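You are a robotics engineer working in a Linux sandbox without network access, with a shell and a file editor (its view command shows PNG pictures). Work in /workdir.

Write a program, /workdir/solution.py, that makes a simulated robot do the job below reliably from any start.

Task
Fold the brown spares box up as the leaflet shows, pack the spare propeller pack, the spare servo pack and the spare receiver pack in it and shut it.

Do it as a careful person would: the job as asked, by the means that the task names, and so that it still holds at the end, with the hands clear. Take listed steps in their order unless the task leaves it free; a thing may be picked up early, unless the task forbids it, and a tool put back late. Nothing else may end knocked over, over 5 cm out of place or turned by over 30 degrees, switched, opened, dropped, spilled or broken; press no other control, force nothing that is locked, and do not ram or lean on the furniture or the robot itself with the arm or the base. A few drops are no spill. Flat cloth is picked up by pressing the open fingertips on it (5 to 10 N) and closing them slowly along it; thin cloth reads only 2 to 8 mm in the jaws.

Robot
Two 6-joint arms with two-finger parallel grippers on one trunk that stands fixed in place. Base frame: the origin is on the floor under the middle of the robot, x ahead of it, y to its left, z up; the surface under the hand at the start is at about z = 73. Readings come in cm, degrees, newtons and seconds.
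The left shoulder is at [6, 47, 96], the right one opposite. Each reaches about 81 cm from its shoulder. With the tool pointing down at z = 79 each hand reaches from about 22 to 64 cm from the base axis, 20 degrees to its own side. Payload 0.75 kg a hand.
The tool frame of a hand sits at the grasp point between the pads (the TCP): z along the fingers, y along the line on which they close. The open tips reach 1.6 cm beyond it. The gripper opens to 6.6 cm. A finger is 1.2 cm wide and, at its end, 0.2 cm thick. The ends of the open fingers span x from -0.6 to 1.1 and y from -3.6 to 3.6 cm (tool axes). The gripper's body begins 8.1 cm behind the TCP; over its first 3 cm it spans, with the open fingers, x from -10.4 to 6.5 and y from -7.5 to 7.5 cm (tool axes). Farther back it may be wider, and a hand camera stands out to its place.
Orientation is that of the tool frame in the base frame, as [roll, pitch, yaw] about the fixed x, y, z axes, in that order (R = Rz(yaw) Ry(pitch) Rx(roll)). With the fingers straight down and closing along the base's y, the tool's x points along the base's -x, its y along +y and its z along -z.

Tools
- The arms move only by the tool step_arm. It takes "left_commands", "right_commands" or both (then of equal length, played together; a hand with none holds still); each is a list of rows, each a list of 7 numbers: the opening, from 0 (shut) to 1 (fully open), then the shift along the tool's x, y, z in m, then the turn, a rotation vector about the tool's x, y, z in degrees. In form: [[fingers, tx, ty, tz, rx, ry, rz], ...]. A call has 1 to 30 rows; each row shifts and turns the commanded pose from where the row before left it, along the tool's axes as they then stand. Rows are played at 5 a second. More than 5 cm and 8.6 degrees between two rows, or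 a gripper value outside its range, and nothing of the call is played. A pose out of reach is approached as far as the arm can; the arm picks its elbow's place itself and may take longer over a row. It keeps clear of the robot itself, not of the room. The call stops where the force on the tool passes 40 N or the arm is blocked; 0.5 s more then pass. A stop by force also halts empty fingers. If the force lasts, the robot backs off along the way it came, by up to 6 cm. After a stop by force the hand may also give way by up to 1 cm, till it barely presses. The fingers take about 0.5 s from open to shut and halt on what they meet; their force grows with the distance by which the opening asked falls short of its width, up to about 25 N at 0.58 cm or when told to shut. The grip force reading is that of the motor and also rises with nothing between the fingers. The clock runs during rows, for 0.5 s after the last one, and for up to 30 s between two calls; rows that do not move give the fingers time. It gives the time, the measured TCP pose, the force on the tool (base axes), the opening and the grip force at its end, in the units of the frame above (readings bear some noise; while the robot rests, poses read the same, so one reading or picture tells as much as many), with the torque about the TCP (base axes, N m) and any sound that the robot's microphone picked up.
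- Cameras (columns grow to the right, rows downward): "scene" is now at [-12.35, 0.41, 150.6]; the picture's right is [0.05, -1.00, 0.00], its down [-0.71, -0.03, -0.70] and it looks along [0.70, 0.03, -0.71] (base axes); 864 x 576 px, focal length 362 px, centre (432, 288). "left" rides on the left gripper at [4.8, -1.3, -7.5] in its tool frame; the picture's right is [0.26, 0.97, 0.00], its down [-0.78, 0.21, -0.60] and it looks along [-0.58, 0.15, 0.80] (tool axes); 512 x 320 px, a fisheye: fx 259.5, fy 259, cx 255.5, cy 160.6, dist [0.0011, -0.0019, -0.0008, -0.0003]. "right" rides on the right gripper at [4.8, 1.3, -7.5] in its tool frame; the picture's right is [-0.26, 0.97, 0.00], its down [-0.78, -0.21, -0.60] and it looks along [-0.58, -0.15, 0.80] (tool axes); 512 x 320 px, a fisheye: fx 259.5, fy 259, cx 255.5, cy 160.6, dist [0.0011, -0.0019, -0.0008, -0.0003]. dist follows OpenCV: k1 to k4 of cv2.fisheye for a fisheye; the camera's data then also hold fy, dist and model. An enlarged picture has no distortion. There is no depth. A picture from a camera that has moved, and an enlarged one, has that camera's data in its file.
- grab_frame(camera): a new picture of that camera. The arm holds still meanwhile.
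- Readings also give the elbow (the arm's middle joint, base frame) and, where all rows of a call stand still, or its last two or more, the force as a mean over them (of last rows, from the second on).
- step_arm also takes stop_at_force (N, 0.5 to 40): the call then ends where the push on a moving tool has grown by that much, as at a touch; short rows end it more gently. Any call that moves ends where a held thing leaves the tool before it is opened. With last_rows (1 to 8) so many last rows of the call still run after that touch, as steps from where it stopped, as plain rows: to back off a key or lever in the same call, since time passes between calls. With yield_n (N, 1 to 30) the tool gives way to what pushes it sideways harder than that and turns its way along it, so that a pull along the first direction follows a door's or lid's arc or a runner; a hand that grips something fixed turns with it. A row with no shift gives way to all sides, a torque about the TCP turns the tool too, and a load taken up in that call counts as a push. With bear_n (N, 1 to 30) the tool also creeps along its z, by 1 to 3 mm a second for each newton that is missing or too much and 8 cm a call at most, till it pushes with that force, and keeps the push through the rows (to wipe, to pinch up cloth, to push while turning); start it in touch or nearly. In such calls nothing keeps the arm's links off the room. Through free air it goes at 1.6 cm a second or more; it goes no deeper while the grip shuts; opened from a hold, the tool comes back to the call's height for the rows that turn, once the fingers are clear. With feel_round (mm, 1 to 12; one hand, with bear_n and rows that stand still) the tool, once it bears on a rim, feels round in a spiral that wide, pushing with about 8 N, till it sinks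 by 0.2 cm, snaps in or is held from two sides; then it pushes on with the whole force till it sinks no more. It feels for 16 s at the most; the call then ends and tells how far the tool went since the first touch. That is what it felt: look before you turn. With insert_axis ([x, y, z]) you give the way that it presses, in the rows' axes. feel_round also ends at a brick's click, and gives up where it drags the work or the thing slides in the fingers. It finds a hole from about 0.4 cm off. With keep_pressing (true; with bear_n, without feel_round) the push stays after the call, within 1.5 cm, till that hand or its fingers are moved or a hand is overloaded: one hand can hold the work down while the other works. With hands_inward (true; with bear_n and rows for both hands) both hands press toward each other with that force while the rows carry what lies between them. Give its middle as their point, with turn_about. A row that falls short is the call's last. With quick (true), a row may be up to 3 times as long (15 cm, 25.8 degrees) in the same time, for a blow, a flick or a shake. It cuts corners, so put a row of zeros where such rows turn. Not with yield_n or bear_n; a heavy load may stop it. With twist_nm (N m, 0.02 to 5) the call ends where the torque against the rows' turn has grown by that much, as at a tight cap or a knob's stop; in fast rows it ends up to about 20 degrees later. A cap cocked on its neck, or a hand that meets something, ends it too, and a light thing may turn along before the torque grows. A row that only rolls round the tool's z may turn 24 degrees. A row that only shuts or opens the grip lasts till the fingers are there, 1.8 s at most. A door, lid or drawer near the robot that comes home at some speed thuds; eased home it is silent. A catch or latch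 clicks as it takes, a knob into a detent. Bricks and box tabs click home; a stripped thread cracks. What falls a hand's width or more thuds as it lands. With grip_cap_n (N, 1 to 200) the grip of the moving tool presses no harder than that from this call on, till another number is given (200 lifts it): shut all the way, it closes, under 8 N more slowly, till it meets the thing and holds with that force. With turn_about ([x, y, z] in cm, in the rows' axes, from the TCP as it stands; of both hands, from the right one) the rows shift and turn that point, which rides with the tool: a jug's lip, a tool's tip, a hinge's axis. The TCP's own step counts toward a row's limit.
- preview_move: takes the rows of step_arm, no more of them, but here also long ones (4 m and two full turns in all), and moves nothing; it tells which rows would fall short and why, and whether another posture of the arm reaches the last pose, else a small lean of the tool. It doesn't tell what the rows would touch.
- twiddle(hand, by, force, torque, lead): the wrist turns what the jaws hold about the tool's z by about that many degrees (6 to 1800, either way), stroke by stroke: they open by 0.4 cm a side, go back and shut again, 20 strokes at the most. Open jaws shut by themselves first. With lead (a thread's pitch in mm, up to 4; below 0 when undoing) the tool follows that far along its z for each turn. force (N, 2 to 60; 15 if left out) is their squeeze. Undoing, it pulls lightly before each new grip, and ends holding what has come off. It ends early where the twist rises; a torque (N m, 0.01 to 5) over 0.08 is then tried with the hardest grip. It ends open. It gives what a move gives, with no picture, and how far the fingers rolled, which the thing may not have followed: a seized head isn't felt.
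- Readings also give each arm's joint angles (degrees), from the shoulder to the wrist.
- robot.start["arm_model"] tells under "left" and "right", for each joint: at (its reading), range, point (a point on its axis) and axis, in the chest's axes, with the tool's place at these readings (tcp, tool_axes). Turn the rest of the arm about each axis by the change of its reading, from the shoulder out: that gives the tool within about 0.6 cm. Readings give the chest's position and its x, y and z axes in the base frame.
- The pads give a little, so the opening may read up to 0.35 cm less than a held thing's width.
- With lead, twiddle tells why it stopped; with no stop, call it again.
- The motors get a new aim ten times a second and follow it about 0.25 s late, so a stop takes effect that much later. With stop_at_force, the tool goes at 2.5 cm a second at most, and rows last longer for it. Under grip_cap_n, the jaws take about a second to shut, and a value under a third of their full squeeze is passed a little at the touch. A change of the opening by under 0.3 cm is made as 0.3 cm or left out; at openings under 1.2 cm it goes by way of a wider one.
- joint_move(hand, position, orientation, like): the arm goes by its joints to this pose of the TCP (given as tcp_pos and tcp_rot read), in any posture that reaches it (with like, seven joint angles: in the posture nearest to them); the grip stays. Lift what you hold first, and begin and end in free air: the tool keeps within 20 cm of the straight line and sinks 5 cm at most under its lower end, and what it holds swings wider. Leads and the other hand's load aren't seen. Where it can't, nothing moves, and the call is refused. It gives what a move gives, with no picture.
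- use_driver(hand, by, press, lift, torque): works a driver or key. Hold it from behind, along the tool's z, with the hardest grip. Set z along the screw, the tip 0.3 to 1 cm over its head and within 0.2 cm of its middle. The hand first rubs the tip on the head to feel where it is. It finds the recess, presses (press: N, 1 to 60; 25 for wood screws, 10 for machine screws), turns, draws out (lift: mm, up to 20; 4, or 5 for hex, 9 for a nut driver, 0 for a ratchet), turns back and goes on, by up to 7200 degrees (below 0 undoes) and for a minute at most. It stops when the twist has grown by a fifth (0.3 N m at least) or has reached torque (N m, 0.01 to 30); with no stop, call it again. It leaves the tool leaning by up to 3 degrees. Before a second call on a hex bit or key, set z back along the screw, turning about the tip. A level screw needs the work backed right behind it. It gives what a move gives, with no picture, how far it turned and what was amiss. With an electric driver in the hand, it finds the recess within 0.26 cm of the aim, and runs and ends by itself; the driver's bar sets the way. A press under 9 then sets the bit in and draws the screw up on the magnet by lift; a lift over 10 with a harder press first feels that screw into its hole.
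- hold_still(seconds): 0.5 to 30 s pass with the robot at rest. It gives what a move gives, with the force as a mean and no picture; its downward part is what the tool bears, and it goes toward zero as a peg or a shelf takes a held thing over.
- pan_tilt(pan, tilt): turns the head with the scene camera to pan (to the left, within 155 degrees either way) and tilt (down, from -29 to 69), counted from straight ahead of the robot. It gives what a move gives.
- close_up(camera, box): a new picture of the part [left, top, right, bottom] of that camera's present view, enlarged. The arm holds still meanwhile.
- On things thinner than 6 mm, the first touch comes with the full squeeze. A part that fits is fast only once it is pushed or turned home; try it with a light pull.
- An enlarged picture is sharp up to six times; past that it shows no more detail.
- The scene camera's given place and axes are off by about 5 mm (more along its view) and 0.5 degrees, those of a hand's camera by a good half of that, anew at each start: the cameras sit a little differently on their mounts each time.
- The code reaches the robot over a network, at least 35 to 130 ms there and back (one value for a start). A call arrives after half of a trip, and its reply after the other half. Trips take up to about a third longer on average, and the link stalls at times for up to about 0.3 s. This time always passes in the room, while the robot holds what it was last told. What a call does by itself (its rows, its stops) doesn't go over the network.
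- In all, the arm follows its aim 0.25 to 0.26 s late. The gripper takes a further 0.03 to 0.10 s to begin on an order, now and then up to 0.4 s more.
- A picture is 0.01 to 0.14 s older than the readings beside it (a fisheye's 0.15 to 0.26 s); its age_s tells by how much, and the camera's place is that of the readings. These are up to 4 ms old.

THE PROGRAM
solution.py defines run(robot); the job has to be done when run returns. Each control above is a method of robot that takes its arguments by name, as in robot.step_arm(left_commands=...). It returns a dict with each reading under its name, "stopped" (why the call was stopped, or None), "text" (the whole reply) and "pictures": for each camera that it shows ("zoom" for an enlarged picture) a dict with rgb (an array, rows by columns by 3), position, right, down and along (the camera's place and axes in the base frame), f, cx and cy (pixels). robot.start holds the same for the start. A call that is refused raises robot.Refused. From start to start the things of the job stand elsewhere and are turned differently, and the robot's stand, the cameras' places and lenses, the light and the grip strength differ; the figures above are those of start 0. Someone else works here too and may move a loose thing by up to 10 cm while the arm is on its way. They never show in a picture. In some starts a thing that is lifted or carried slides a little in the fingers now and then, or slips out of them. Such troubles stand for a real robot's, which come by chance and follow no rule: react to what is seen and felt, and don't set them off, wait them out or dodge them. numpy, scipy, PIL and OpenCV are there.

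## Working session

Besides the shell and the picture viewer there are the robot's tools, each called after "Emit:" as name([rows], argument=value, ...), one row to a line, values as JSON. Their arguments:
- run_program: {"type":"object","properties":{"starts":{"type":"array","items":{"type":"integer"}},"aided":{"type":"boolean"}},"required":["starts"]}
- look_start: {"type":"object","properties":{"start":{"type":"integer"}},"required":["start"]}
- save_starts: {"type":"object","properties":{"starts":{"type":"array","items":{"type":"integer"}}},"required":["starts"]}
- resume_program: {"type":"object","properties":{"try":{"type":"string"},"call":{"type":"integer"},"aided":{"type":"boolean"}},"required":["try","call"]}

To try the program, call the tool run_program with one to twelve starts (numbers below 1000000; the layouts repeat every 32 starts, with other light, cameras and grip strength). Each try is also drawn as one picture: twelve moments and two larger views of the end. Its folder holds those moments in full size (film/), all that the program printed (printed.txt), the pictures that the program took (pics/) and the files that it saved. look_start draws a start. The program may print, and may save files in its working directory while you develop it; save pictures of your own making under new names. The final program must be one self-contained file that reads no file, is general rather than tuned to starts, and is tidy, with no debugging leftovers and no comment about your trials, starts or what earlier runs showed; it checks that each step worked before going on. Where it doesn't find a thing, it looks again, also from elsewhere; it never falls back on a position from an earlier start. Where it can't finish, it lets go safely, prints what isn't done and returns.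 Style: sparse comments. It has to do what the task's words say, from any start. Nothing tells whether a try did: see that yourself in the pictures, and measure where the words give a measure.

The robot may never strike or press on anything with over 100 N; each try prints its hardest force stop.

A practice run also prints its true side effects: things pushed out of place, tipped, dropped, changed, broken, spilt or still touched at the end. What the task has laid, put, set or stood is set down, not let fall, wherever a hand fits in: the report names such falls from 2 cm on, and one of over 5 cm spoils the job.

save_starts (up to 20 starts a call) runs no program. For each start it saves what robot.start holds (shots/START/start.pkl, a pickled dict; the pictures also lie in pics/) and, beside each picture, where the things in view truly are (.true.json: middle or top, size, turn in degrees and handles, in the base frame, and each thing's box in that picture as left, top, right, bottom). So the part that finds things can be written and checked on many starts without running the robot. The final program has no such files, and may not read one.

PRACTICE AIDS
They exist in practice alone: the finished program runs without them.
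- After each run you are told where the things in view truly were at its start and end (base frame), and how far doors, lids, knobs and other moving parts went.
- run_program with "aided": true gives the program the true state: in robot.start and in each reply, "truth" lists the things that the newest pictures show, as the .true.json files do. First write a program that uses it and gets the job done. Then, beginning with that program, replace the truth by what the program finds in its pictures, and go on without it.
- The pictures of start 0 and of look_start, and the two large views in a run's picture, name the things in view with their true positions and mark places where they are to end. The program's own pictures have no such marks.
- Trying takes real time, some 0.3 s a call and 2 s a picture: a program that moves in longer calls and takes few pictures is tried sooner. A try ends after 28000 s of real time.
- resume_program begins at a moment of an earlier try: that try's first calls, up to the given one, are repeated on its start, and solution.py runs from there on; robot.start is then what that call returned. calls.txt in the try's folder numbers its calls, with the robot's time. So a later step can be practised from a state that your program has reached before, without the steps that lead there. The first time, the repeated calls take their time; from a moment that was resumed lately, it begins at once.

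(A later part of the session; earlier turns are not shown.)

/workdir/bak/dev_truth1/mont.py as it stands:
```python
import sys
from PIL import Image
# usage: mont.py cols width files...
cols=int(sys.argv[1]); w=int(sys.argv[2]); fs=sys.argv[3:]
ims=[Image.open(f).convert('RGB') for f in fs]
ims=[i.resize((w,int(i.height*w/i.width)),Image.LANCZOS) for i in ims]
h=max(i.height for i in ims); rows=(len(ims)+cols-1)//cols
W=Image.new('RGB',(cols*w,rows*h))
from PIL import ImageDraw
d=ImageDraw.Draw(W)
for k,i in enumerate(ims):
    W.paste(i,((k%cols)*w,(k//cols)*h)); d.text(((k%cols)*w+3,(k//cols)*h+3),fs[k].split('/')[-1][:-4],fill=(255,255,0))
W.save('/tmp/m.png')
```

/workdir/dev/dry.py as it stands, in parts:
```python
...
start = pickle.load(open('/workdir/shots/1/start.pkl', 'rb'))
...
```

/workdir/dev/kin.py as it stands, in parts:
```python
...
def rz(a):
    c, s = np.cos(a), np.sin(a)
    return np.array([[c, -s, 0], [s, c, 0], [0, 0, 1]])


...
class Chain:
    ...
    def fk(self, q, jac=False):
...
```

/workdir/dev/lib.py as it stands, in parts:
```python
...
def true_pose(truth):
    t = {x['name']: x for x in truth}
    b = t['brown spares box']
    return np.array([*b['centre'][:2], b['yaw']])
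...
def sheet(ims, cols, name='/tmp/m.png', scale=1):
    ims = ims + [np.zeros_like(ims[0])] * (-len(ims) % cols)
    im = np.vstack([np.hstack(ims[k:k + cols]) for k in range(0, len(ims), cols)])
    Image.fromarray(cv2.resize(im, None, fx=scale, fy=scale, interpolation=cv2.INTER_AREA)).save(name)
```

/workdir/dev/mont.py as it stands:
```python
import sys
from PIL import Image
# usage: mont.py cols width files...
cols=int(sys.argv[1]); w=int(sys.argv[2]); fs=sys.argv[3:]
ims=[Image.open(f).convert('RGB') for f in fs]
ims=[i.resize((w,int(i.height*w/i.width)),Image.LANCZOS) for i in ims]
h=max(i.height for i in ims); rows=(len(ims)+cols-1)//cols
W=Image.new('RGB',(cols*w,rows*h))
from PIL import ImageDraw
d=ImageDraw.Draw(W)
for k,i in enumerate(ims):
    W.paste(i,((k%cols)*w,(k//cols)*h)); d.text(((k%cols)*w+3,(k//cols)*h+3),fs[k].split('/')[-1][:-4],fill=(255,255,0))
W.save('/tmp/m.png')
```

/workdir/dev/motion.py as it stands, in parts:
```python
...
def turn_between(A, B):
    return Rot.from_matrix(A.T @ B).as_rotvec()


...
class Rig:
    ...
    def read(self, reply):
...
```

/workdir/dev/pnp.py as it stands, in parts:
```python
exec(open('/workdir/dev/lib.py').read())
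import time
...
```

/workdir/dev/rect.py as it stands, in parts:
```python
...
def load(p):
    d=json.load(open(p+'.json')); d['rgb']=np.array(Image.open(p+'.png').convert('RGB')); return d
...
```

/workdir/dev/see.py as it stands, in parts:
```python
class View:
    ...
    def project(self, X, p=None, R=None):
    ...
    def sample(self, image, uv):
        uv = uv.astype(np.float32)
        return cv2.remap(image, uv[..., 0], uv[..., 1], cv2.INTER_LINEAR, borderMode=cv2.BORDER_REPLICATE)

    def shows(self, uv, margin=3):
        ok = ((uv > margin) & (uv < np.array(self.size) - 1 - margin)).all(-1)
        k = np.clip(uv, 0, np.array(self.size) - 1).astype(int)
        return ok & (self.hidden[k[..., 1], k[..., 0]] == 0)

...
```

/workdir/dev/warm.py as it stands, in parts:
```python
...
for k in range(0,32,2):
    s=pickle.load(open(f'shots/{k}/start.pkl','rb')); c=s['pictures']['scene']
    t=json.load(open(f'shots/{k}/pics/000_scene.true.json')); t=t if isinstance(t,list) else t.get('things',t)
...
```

View /workdir/start0/pics/000_scene.png

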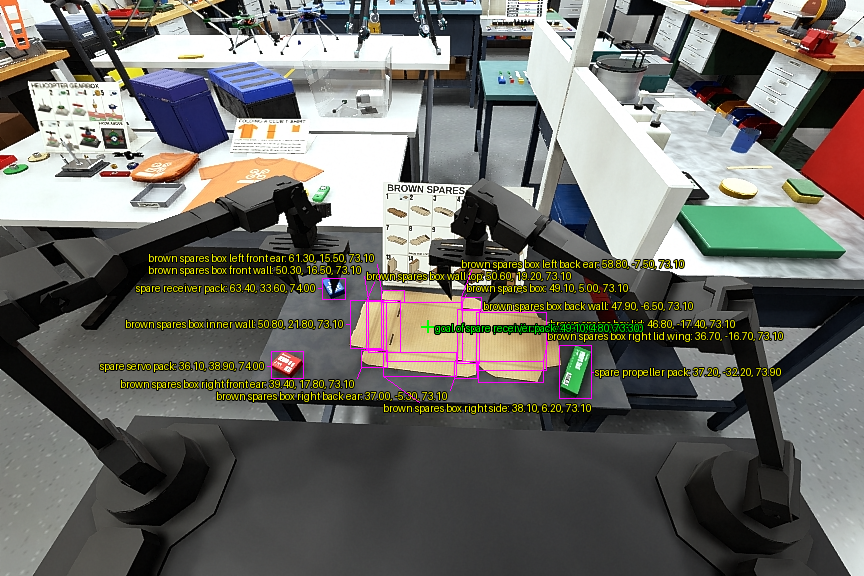

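```bash
cd /workdir; python3 - <<'E'
import json,pickle
t=json.load(open('shots/1/pics/000_scene.true.json'))
print(type(t))
for x in (t if isinstance(t,list) else t.values()):
    print(x)
s=pickle.load(open('shots/1/start.pkl','rb'))
print(s.keys())
print({k:v for k,v in s['pictures']['scene'].items() if k!='rgb'})
E
cat dev/dry.py; cat dev/last.sh; cat runs/057_start1/calls.txt | head -8
```

```text
<class 'dict'>
0.0
[{'name': 'brown spares box', 'centre': [43.8, 7.8, 73.1], 'size': [17.3, 18.3, 0.3], 'yaw': -174.0, 'tilt': 0, 'foot_top_z': [73.0, 73.3], 'box': [369, 233, 448, 296]}, {'name': 'spare propeller pack', 'centre': [42.7, -34.8, 73.9], 'size': [13.5, 4.0, 1.8], 'yaw': -165.0, 'tilt': 0, 'foot_top_z': [73.0, 74.8], 'box': [565, 242, 608, 293]}, {'name': 'brown spares box inside', 'top': [43.8, 7.6, 73.3], 'size': [14.6, 14.6], 'yaw': -174.0}, {'name': 'spare servo pack', 'centre': [37.0, 32.9, 74.0], 'size': [6.0, 4.5, 2.0], 'yaw': 39.0, 'tilt': 0, 'foot_top_z': [73.0, 75.0], 'box': [282, 267, 313, 297]}, {'name': 'spare receiver pack', 'centre': [47.3, 41.4, 74.0], 'size': [7.0, 4.5, 2.0], 'yaw': 45.0, 'tilt': 0, 'foot_top_z': [73.0, 75.0], 'box': [256, 233, 289, 262]}, {'name': 'brown spares box inner wall', 'centre': [42.1, 24.6, 73.1], 'handles': [[42.0, 26.1, 73.1]], 'moves': 'turns', 'axis': [1.0, 0.1, 0.0], 'pivot': [42.3, 22.3, 73.1], 'now': 0.0, 'shut_open': [90.0, 0.0], 'box': [325, 240, 348, 296]}, {'name': 'brown spares box wall top', 'centre': [42.4, 22.0, 73.1], 'moves': 'turns', 'axis': [1.0, 0.1, 0.0], 'pivot': [42.4, 21.6, 73.1], 'now': -0.0, 'shut_open': [90.0, 0.0], 'box': [345, 239, 351, 296]}, {'name': 'brown spares box front wall', 'centre': [42.6, 19.3, 73.1], 'moves': 'turns', 'axis': [1.0, 0.1, 0.0], 'pivot': [42.9, 16.9, 73.1], 'now':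 -0.0, 'shut_open': [90.0, 0.0], 'box': [348, 237, 370, 297]}, {'name': 'brown spares box left front ear', 'centre': [53.6, 20.6, 73.1], 'handles': [[52.4, 22.8, 73.1]], 'moves': 'turns', 'axis': [1.0, 0.1, 0.0], 'pivot': [53.9, 17.7, 73.1], 'now': -0.0, 'shut_open': [90.0, 0.0], 'box': [347, 224, 371, 238]}, {'name': 'brown spares box right front ear', 'centre': [31.7, 18.4, 73.1], 'handles': [[31.9, 20.7, 73.1]], 'moves': 'turns', 'axis': [1.0, 0.1, 0.0], 'pivot': [31.9, 15.5, 73.1], 'now': -0.0, 'shut_open': [90.0, 0.0], 'box': [343, 296, 370, 314]}, {'name': 'brown spares box right back ear', 'centre': [34.0, -4.7, 73.1], 'handles': [[34.6, -6.6, 73.1]], 'moves': 'turns', 'axis': [-1.0, -0.1, 0.0], 'pivot': [33.7, -2.1, 73.1], 'now': 0.0, 'shut_open': [90.0, 0.0], 'box': [447, 289, 472, 307]}, {'name': 'brown spares box left side', 'centre': [54.8, 8.9, 73.1], 'moves': 'turns', 'axis': [0.1, -1.0, 0.0], 'pivot': [52.4, 8.7, 73.1], 'now': 0.0, 'shut_open': [90.0, 0.0], 'box': [371, 219, 440, 237]}, {'name': 'brown spares box right side', 'centre': [32.8, 6.7, 73.1], 'moves': 'turns', 'axis': [-0.1, 1.0, 0.0], 'pivot': [35.2, 6.9, 73.1], 'now': 0.0, 'shut_open': [90.0, 0.0], 'box': [370, 290, 449, 313]}, {'name': 'brown spares box right lid wing', 'centre': [36.1, -15.9, 73.1], 'handles': [[34.9, -17.1, 73.1]], 'moves': 'turns', 'axis': [-0.1, 1.0, 0.0], 'pivot': [37.9, -15.4, 73.1], 'now': 0.0, 'shut_open': [90.0, 0.0], 'box': [471, 282, 539, 300]}, {'name': 'brown spares box back wall', 'centre': [44.9, -3.7, 73.1], 'moves': 'turns', 'axis': [-1.0, -0.1, 0.0], 'pivot': [44.7, -1.3, 73.1], 'now': -0.0, 'shut_open': [90.0, 0.0], 'box': [442, 232, 469, 290]}, {'name': 'brown spares box lid', 'centre': [46.0, -14.6, 73.1], 'moves': 'turns', 'axis': [-1.0, -0.1, 0.0], 'pivot':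 [45.2, -6.0, 73.1], 'now': 0.0, 'shut_open': [90.0, 0.0], 'box': [460, 229, 542, 287]}]
dict_keys(['stopped', 'text', 'time_s', 'left_tcp_pos', 'left_tcp_rot', 'left_wrist_force', 'left_moment', 'left_finger_gap', 'left_gripper_force', 'left_joint angles', 'left_elbow', 'right_tcp_pos', 'right_tcp_rot', 'right_wrist_force', 'right_moment', 'right_finger_gap', 'right_gripper_force', 'right_joint angles', 'right_elbow', 'chest position', 'chest axes', 'head pan, tilt', 'pictures', 'arm_model'])
{'position': array([-1.3470e+01,  1.1000e-01,  1.4906e+02]), 'right': array([ 0.0155, -0.9999,  0.    ]), 'down': array([-0.8352, -0.0129, -0.5499]), 'along': array([ 0.5498,  0.0085, -0.8353]), 'f': 391.4, 'cx': 432.0, 'cy': 288.0, 'age_s': 0.026}
"""python3 dev/dry.py 'cx,cy,yaw' 'statement' : dry run of steps in solution.py, prints joint ranges and clearances per move"""
import sys, io, contextlib, pickle
import numpy as np
from scipy.spatial import cKDTree
G = {}
exec(open('/workdir/solution.py').read(), G)
cx, cy, yaw = map(float, sys.argv[1].split(','))
G['TRUE']['brown spares box'] = dict(centre=[cx, cy, 73.1], yaw=yaw, tilt=0)
for n in ('snap', 'hsnap', 'tell'):
    G[n] = lambda *a, **k: None
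G['DRY'] = True
G['print'] = lambda *a, **k: None
Rig, Hand = G['Rig'], G['Hand']
start = pickle.load(open('/workdir/shots/1/start.pkl', 'rb'))
class Fake:
    def __getattr__(self, n):
        return lambda **k: dict(start, stopped=None, text='')
fake = Fake(); fake.start = start
Rig.read = G['_read']
rig = Rig(fake)
def echo(self, reply):
    for h in (self.A, self.B):
        h.at, h.gap = h.tip, h.grip * 6.6
Rig.read = echo
trace = {}
_cmd = Hand.command
def cmd(self, q, force):
    trace.setdefault(self, []).append(q)
    return _cmd(self, q, force)
Hand.command = cmd
def look(h, q, grip):
    p, R = h.chain.fk(q)
    P, _ = G['arm_points'](h, p + R @ G['TIP'], R, grip)
    body = p + G['hand_points'](grip * 6.6, h.side)[0] @ R.T
    return P, body[:, 2].min() - 73
def report(kind, g0):
    T = {h: trace.get(h, [h.q]) for h in (rig.A, rig.B)}
    n = max(map(len, T.values()))
    d = plat = low = 99; far = 0
    for k in sorted(set(list(range(0, n, 3)) + [n - 1])):
        S = [look(h, T[h][min(k, len(T[h]) - 1)], h.grip) for h in T]
        d = min(d, cKDTree(S[0][0]).query(S[1][0][::2])[0].min())
        for (P, l), h in zip(S, T):
            if h in trace:
                plat = min(plat, np.hypot(np.maximum(P[:, 0] - 14.3, 0), np.maximum(P[:, 2] - 91.2, 0)).min()); low = min(low, l)
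                far = max(far, (P[:, 0] - (P[:, 2] - 73) * .2)[P[:, 2] < 100].max(initial=0))
    s = ''
    for h, name in ((rig.A, 'A'), (rig.B, 'B')):
        if h in trace:
            Q = np.degrees(trace[h])
            s += f' {name} q1<{Q[:,1].max():.0f} q3 {Q[0,3]:.0f}>{Q[-1,3]:.0f} q4 {Q[:,4].min():.0f}..{Q[:,4].max():.0f} q5 {Q[:,5].min():.0f}..{Q[:,5].max():.0f}'
    print(f'{kind}{s} | d {d:.1f} plat {plat:.1f} low {low:.1f} far {far:.0f}')
    trace.clear()
for name in ('move', 'jump'):
    def wrapd(f, name):
        def g(self, *a, **k):
            trace.clear(); r = f(self, *a, **k); report(name[0], None); return r
        return g
    setattr(Rig, name, wrapd(getattr(Rig, name), name))
G['rig'] = rig
try:
    exec(sys.argv[2], G)
except G['Stuck'] as e:
    print('STUCK', e)
#!/bin/bash
# montage of the pictures of the newest run: last.sh cols width [first] [count] [pattern]
d=${RUN:-$(ls -d runs/* | tail -1)}; echo $d
fs=$(ls $d/pics/*${5}.png | grep -v /000_ | tail -n +${3:-1} | head -${4:-99})
python3 dev/mont.py $1 $2 $fs
1 1.2 s pan_tilt
2 2.5 s joint_move
3 4.6 s joint_move
4 4.7 s grab_frame
5 4.8 s close_up
6 6.8 s joint_move
7 8.6 s step_arm
8 8.6 s grab_frame
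```

```bash
cd /workdir; cat > /tmp/lay.py <<'E'
exec(open('/workdir/dev/lib.py').read())
ims=[]
for k in range(32):
    s=pickle.load(open(f'shots/{k}/start.pkl','rb'))
    T={}
    for c in ('scene','left','right'):
        t=json.load(open(f'shots/{k}/pics/000_{c}.true.json'))
        for x in list(t.values())[1]: T[x['name']]=x
    v=View(s['pictures']['scene'])
    xs,ys=np.arange(90,10,-.35),np.arange(65,-65,-.35)
    X=np.stack([*np.meshgrid(xs,ys,indexing='ij'),np.full((len(xs),len(ys)),73.)],-1)
    im=np.clip(v.sample(v.rgb,v.project(X))*1.3,0,255).astype(np.uint8)
    for y in (40,-40,50,-50): im[::4,int((65-y)/.35)]=(255,255,0)
    for x in (25,60): im[int((90-x)/.35),::4]=(255,255,0)
    cv2.putText(im,str(k),(3,18),0,.6,(0,0,255),2)
    ims.append(im)
    print(k,*[ (np.round([*T[n]['centre'][:2],T[n]['yaw']%(360 if 'box' in n else 180)]).astype(int).tolist() if n in T else None) for n in ('brown spares box','spare propeller pack','spare servo pack','spare receiver pack')], [n for n in T if 'box' not in n and 'pack' not in n])
sheet(ims,5)
E
python3 /tmp/lay.py
```

```text
0 [49, 5, 174] [37, -32, 152] [36, 39, 66] [63, 34, 33] []
1 [44, 8, 186] [43, -35, 15] [37, 33, 39] [47, 41, 45] []
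2 [38, 6, 181] [46, -38, 138] [48, 33, 152] [59, 33, 177] []
3 [46, -3, 170] [38, -45, 95] [35, 31, 92] [63, 29, 109] []
4 [43, -6, 198] [31, -31, 122] [32, 24, 156] [49, 22, 111] []
5 [47, 8, 153] [55, -30, 85] [44, 38, 10] [34, 28, 25] []
6 [43, 7, 164] [47, -45, 152] [67, 30, 92] [46, 32, 8] []
7 [44, 7, 161] [54, -32, 141] [31, 34, 143] [47, 38, 131] []
8 [51, 1, 182] [41, -41, 21] [45, 27, 97] [58, 34, 79] []
9 [40, 3, 199] [35, -37, 32] [36, 32, 17] [45, 29, 168] []
10 [36, 17, 182] [37, -31, 30] [32, 43, 57] [53, 39, 140] []
11 [41, 14, 190] [38, -30, 26] [36, 43, 11] [53, 42, 148] []
12 [40, 4, 189] [30, -36, 132] [32, 29, 54] [32, 39, 62] []
13 [46, 6, 173] [41, -38, 118] [38, 33, 102] [56, 36, 129] []
14 [42, 15, 181] [38, -25, 156] [43, 44, 52] [56, 39, 20] []
15 [41, 14, 188] [51, -26, 18] [57, 34, 95] [45, 44, 141] []
16 [48, 16, 164] [44, -27, 56] [44, 45, 127] [61, 40, 44] []
17 [35, -2, 188] [55, -49, 166] [28, 23, 60] [50, 26, 11] []
18 [43, 0, 148] [48, -40, 47] [36, 32, 11] [62, 34, 5] []
19 [34, -3, 210] [47, -44, 129] [35, 30, 144] [45, 24, 43] []
20 [45, 5, 166] [51, -38, 124] [36, 28, 153] [65, 22, 151] []
21 [39, -5, 171] [45, -45, 23] [32, 32, 8] [35, 22, 169] []
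22 [48, 0, 187] [38, -39, 112] [34, 28, 169] [66, 24, 19] []
23 [42, 7, 200] [34, -36, 116] [29, 29, 113] [55, 26, 97] ['leaflet']
24 [44, -2, 179] [38, -46, 17] [65, 18, 20] [51, 24, 64] []
25 [46, 2, 169] [46, -41, 168] [52, 27, 131] [35, 25, 58] []
26 [44, 6, 182] [33, -39, 3] [27, 7, 85] [43, 34, 86] []
27 [42, 9, 148] [60, -25, 85] [44, 35, 141] [58, 31, 94] []
28 [44, -8, 4] [42, -42, 112] [43, 34, 165] [30, 31, 178] []
29 [41, 6, 151] [34, -36, 119] [30, 26, 106] [57, 28, 12] []
30 [36, 7, 184] [41, -38, 137] [38, 33, 53] [56, 32, 75] []
31 [40, 5, 185] [54, -38, 55] [55, 29, 151] [65, 28, 158] []
```

View /tmp/m.png

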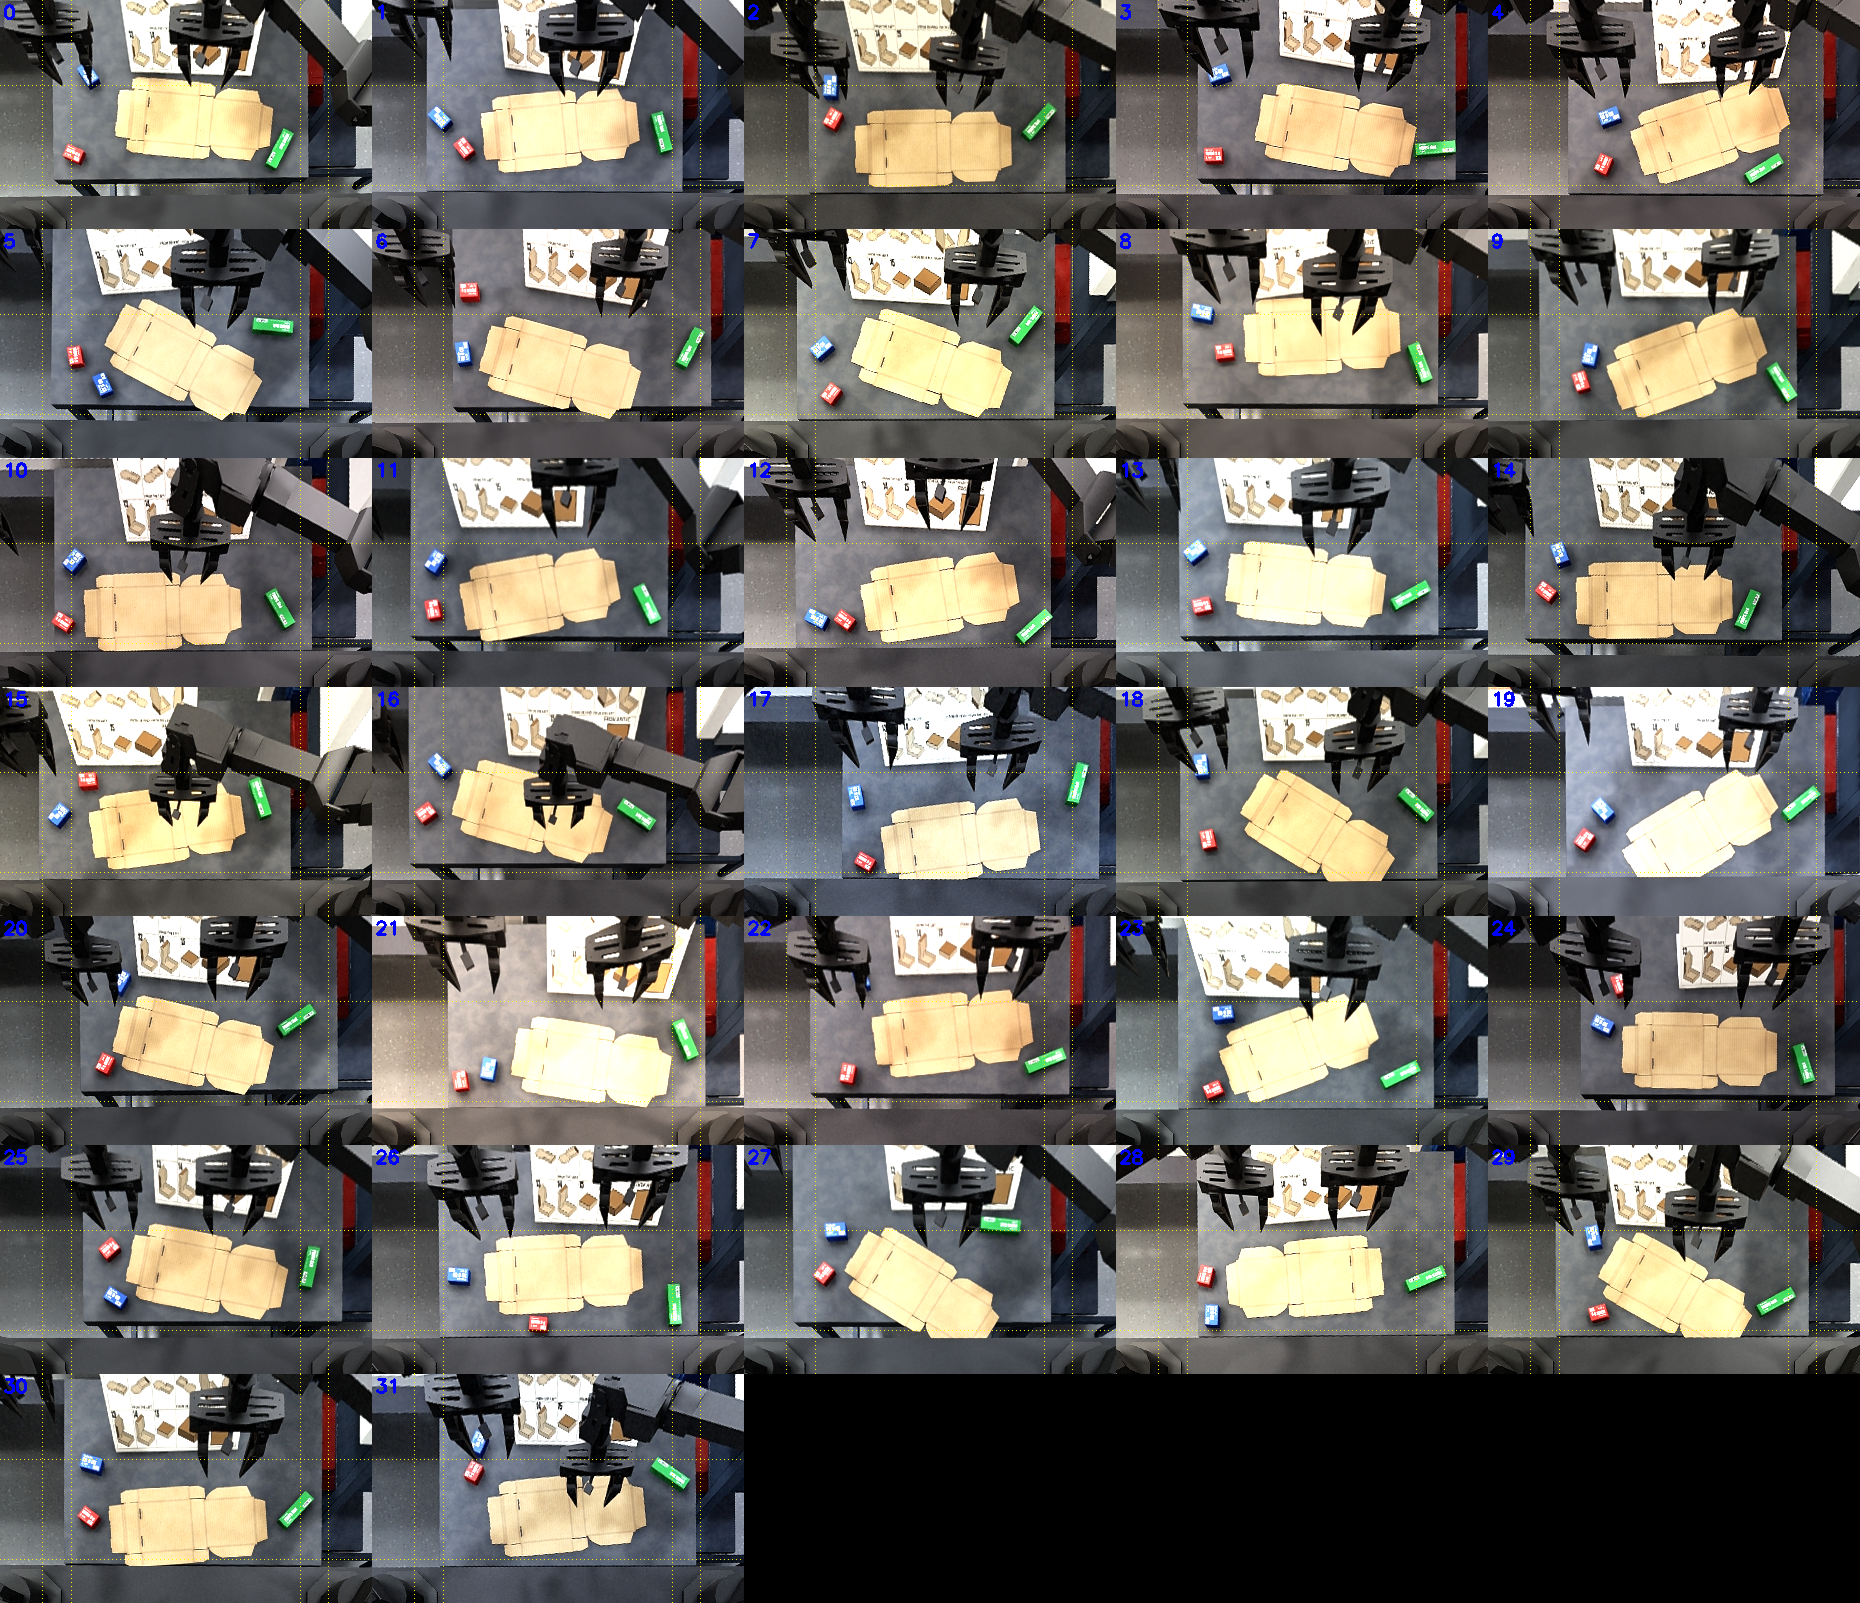

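```bash
cd /workdir; ls runs/056_start1 runs/056_start1/pics | head -30; cat runs/056_start1/pics/$(ls runs/056_start1/pics | grep json | tail -1) | head -c 700; echo; cat > /tmp/c.py <<'E'
exec(open('/workdir/dev/lib.py').read())
for k in range(32):
    s=pickle.load(open(f'shots/{k}/start.pkl','rb'))
    T={x['name']:x for x in list(json.load(open(f'shots/{k}/pics/000_scene.true.json')).values())[1]}
    out=[]
    for c in ('scene','left','right'):
        v=View(s['pictures'][c])
        p=true_pose(T.values()); 
        X=np.array([[x,y,.3] for x in (-6,0,6) for y in (-5,0,5,18)])@rz(np.radians(p[2])).T+[*p[:2],73]
        uv=v.project(X); ok=v.shows(uv)
        if ok.any(): out.append(np.percentile(v.sample(v.rgb,uv[None,ok])[0],70,axis=0).astype(int).tolist())
    if k%3==0 or max(o[1] for o in out)>225: print(k,out)
E
python3 /tmp/c.py
```

```text
runs/056_start1:
calls.txt
film
film.png
log.pkl
pics
printed.txt
solution.py

runs/056_start1/pics:
348_zoom.json
348_zoom.png
349_scene.json
349_scene.png
350_zoom.json
350_zoom.png
356_zoom.json
356_zoom.png
358_zoom.json
358_zoom.png
360_zoom.json
360_zoom.png
363_zoom.json
363_zoom.png
365_zoom.json
365_zoom.png
367_zoom.json
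367_zoom.png
369_zoom.json
369_zoom.png
{"position": [-13.47, 0.11, 149.06], "right": [0.0155, -0.9999, 0.0], "down": [-0.8352, -0.0129, -0.5499], "along": [0.5498, 0.0085, -0.8353], "f": 1761.1, "cx": 526.5, "cy": 382.5, "age_s": 0.046}
0 [[220, 198, 141], [235, 200, 147], [245, 213, 158]]
3 [[213, 178, 129], [226, 183, 130], [194, 170, 126]]
4 [[223, 184, 133], [231, 203, 164], [252, 227, 184]]
6 [[217, 184, 137], [224, 205, 158], [230, 190, 141]]
9 [[206, 179, 128], [217, 187, 132], [222, 193, 136]]
12 [[234, 201, 151], [208, 173, 128], [235, 206, 161]]
15 [[228, 198, 139], [232, 198, 137], [195, 168, 115]]
18 [[214, 183, 126], [205, 182, 130], [195, 167, 118]]
21 [[255, 244, 185], [241, 219, 169], [248, 224, 177]]
24 [[177, 148, 106], [205, 178, 134], [196, 199, 167]]
27 [[220, 200, 154], [214, 186, 139], [226, 206, 157]]
30 [[202, 179, 135], [202, 173, 128]]
```

```bash
cd /workdir; f=""; for r in 033 034 043 045 050 052; do f="$f $(ls runs/${r}_start1/pics/*zoom.png | tail -1)"; done; echo $f; python3 dev/mont.py 3 640 $f
```

```text
runs/033_start1/pics/131_zoom.png runs/034_start1/pics/200_zoom.png runs/045_start1/pics/283_zoom.png runs/050_start1/pics/320_zoom.png runs/052_start1/pics/381_zoom.pngls: cannot access 'runs/043_start1/pics/*zoom.png': No such file or directory
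```

View /tmp/m.png

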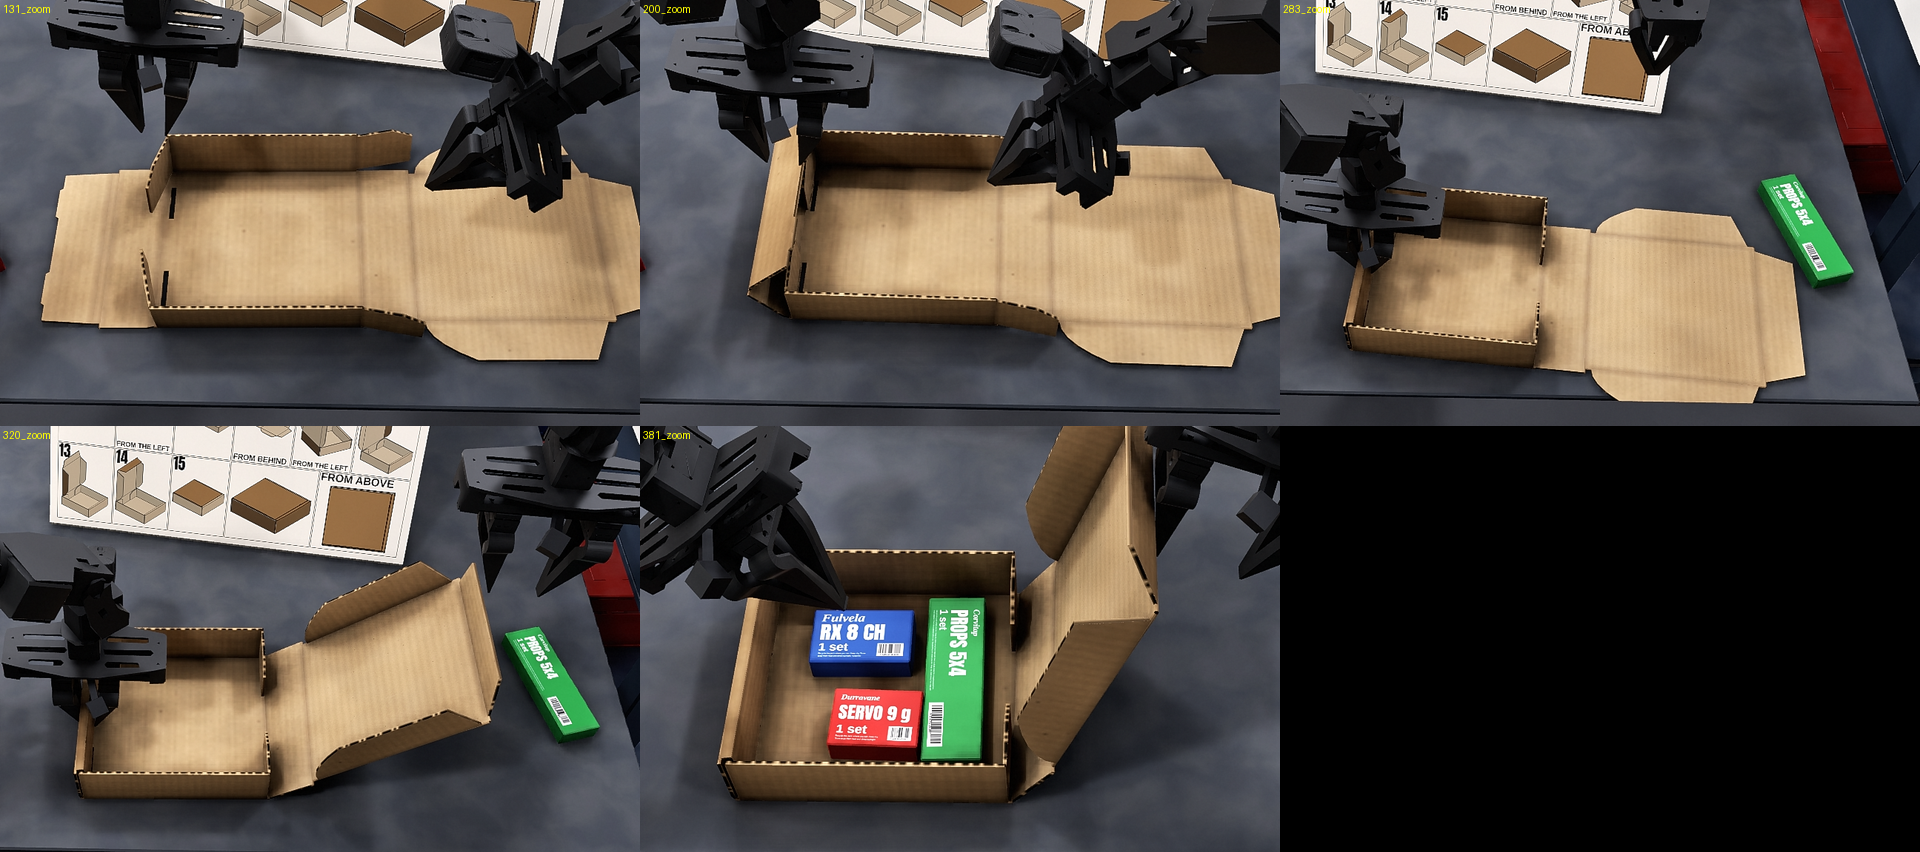

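```bash
cd /workdir; cat > /tmp/c.py <<'E'
exec(open('/workdir/dev/lib.py').read())
E=[];L={}
for run in ('057_start1','057_start2'):
  for d in pickle.load(open(f'runs/{run}/cal.pkl','rb'))[1:]:
    h=d['kind']; r=d['reply']; s=1 if h=='left' else -1
    q=np.radians(np.delete(r[h+'_joint angles'],2))*[-s,1,1,-s,1,-s]
    p,R=Chain([6,47*s,96]).fk(q)
    Rr=Rot.from_euler('xyz',r[h+'_tcp_rot'],degrees=True).as_matrix()
    E.append([*(p-r[h+'_tcp_pos']),*np.degrees(turn_between(R,Rr))])
    L.setdefault((run,h),[]).append((np.array(d['pic']['position'])-r[h+'_tcp_pos'])@Rr)
E=np.array(E); print(E.mean(0).round(3),E.std(0).round(3),abs(E).max(0).round(2))
for k,v in L.items(): print(k,np.mean(v,0).round(2),np.std(v,0).round(3))
print(r['text']); print(r.keys())
print(pickle.load(open('shots/5/start.pkl','rb'))['chest position'],pickle.load(open('shots/5/start.pkl','rb'))['arm_model']['left'])
E
python3 /tmp/c.py
```

```text
[ 0.001  0.002  0.    -0.004 -0.044  0.001] [0.025 0.025 0.031 0.052 0.049 0.073] [0.06 0.08 0.08 0.15 0.16 0.2 ]
('057_start1', 'left') [ 4.82 -1.23 -7.47] [0.056 0.069 0.025]
('057_start1', 'right') [ 4.82  1.28 -7.4 ] [0.062 0.069 0.022]
('057_start2', 'left') [ 4.83 -1.28 -7.4 ] [0.074 0.078 0.03 ]
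('057_start2', 'right') [ 4.84  1.31 -7.38] [0.075 0.068 0.029]
time_s: 174.9
left_tcp_pos: [30.21, 33.99, 101.65]
left_tcp_rot: [180.0, 0.3, -180.0]
left_wrist_force: [0.0, -0.4, -0.2]
left_mean force: [0.47, -0.05, 0.01]
left_moment: [-0.02, -0.02, -0.01]
left_finger_gap: 6.59
left_gripper_force: 0.0
left_joint angles: [28.3, -15.3, 0.0, 114.7, -0.1, 80.5, 28.3]
left_elbow: [4.11, 47.99, 126.5]
right_tcp_pos: [41.21, -16.52, 86.0]
right_tcp_rot: [159.2, 24.2, -142.8]
right_wrist_force: [0.3, -1.9, -2.6]
right_mean force: [0.57, -0.06, -2.67]
right_moment: [0.03, 0.07, 0.06]
right_finger_gap: 6.59
right_gripper_force: 0.0
right_joint angles: [31.2, 20.1, 0.0, 109.4, 41.8, 36.2, -41.8]
right_elbow: [19.58, -38.79, 122.1]
right joints allow a turn about the tool's z of: [210.0, -130.0]
chest position: [-0.02, -0.01, 96.0]
chest axes: [[1.0, 0.0, 0.0], [0.0, 1.0, 0.0], [0.0, 0.0, 1.0]]
head pan, tilt: [0.0, 55.1]
dict_keys(['stopped', 'text', 'time_s', 'left_tcp_pos', 'left_tcp_rot', 'left_wrist_force', 'left_mean force', 'left_moment', 'left_finger_gap', 'left_gripper_force', 'left_joint angles', 'left_elbow', 'right_tcp_pos', 'right_tcp_rot', 'right_wrist_force', 'right_mean force', 'right_moment', 'right_finger_gap', 'right_gripper_force', 'right_joint angles', 'right_elbow', "right joints allow a turn about the tool's z of", 'chest position', 'chest axes', 'head pan, tilt'])
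[0.01, -0.0, 96.01] {'at': [14.72, 10.05, 0.0, 87.59, 0.04, 83.59, 14.6], 'range': [[-175.0, 175.0], [-104.0, 70.0], [0.0, 0.0], [2.0, 178.0], [-175.0, 175.0], [-105.0, 126.0], [-175.0, 175.0]], 'point': [[6.0, 47.0, -4.8], [6.0, 47.0, 0.0], [6.0, 47.0, 0.0], [16.73, 44.18, 28.5], [35.9, 39.14, 25.84], [45.49, 36.62, 24.52], [45.27, 36.67, 14.04]], 'axis': [[0.0, 0.0, -1.0], [0.2541, 0.9672, 0.0], [0.0, 0.0, 0.0], [0.2541, 0.9672, 0.0], [-0.9586, 0.2519, 0.1328], [0.254, 0.9672, -0.0007], [0.0208, -0.0047, 0.9998]], 'slides': [False, False, False, False, False, False, False], 'tcp': [45.08, 36.72, 4.55], 'tool_axes': [[-0.9998, 0.0013, 0.02], [0.0014, 1.0, 0.0047], [-0.02, 0.0047, -0.9998]]}
```

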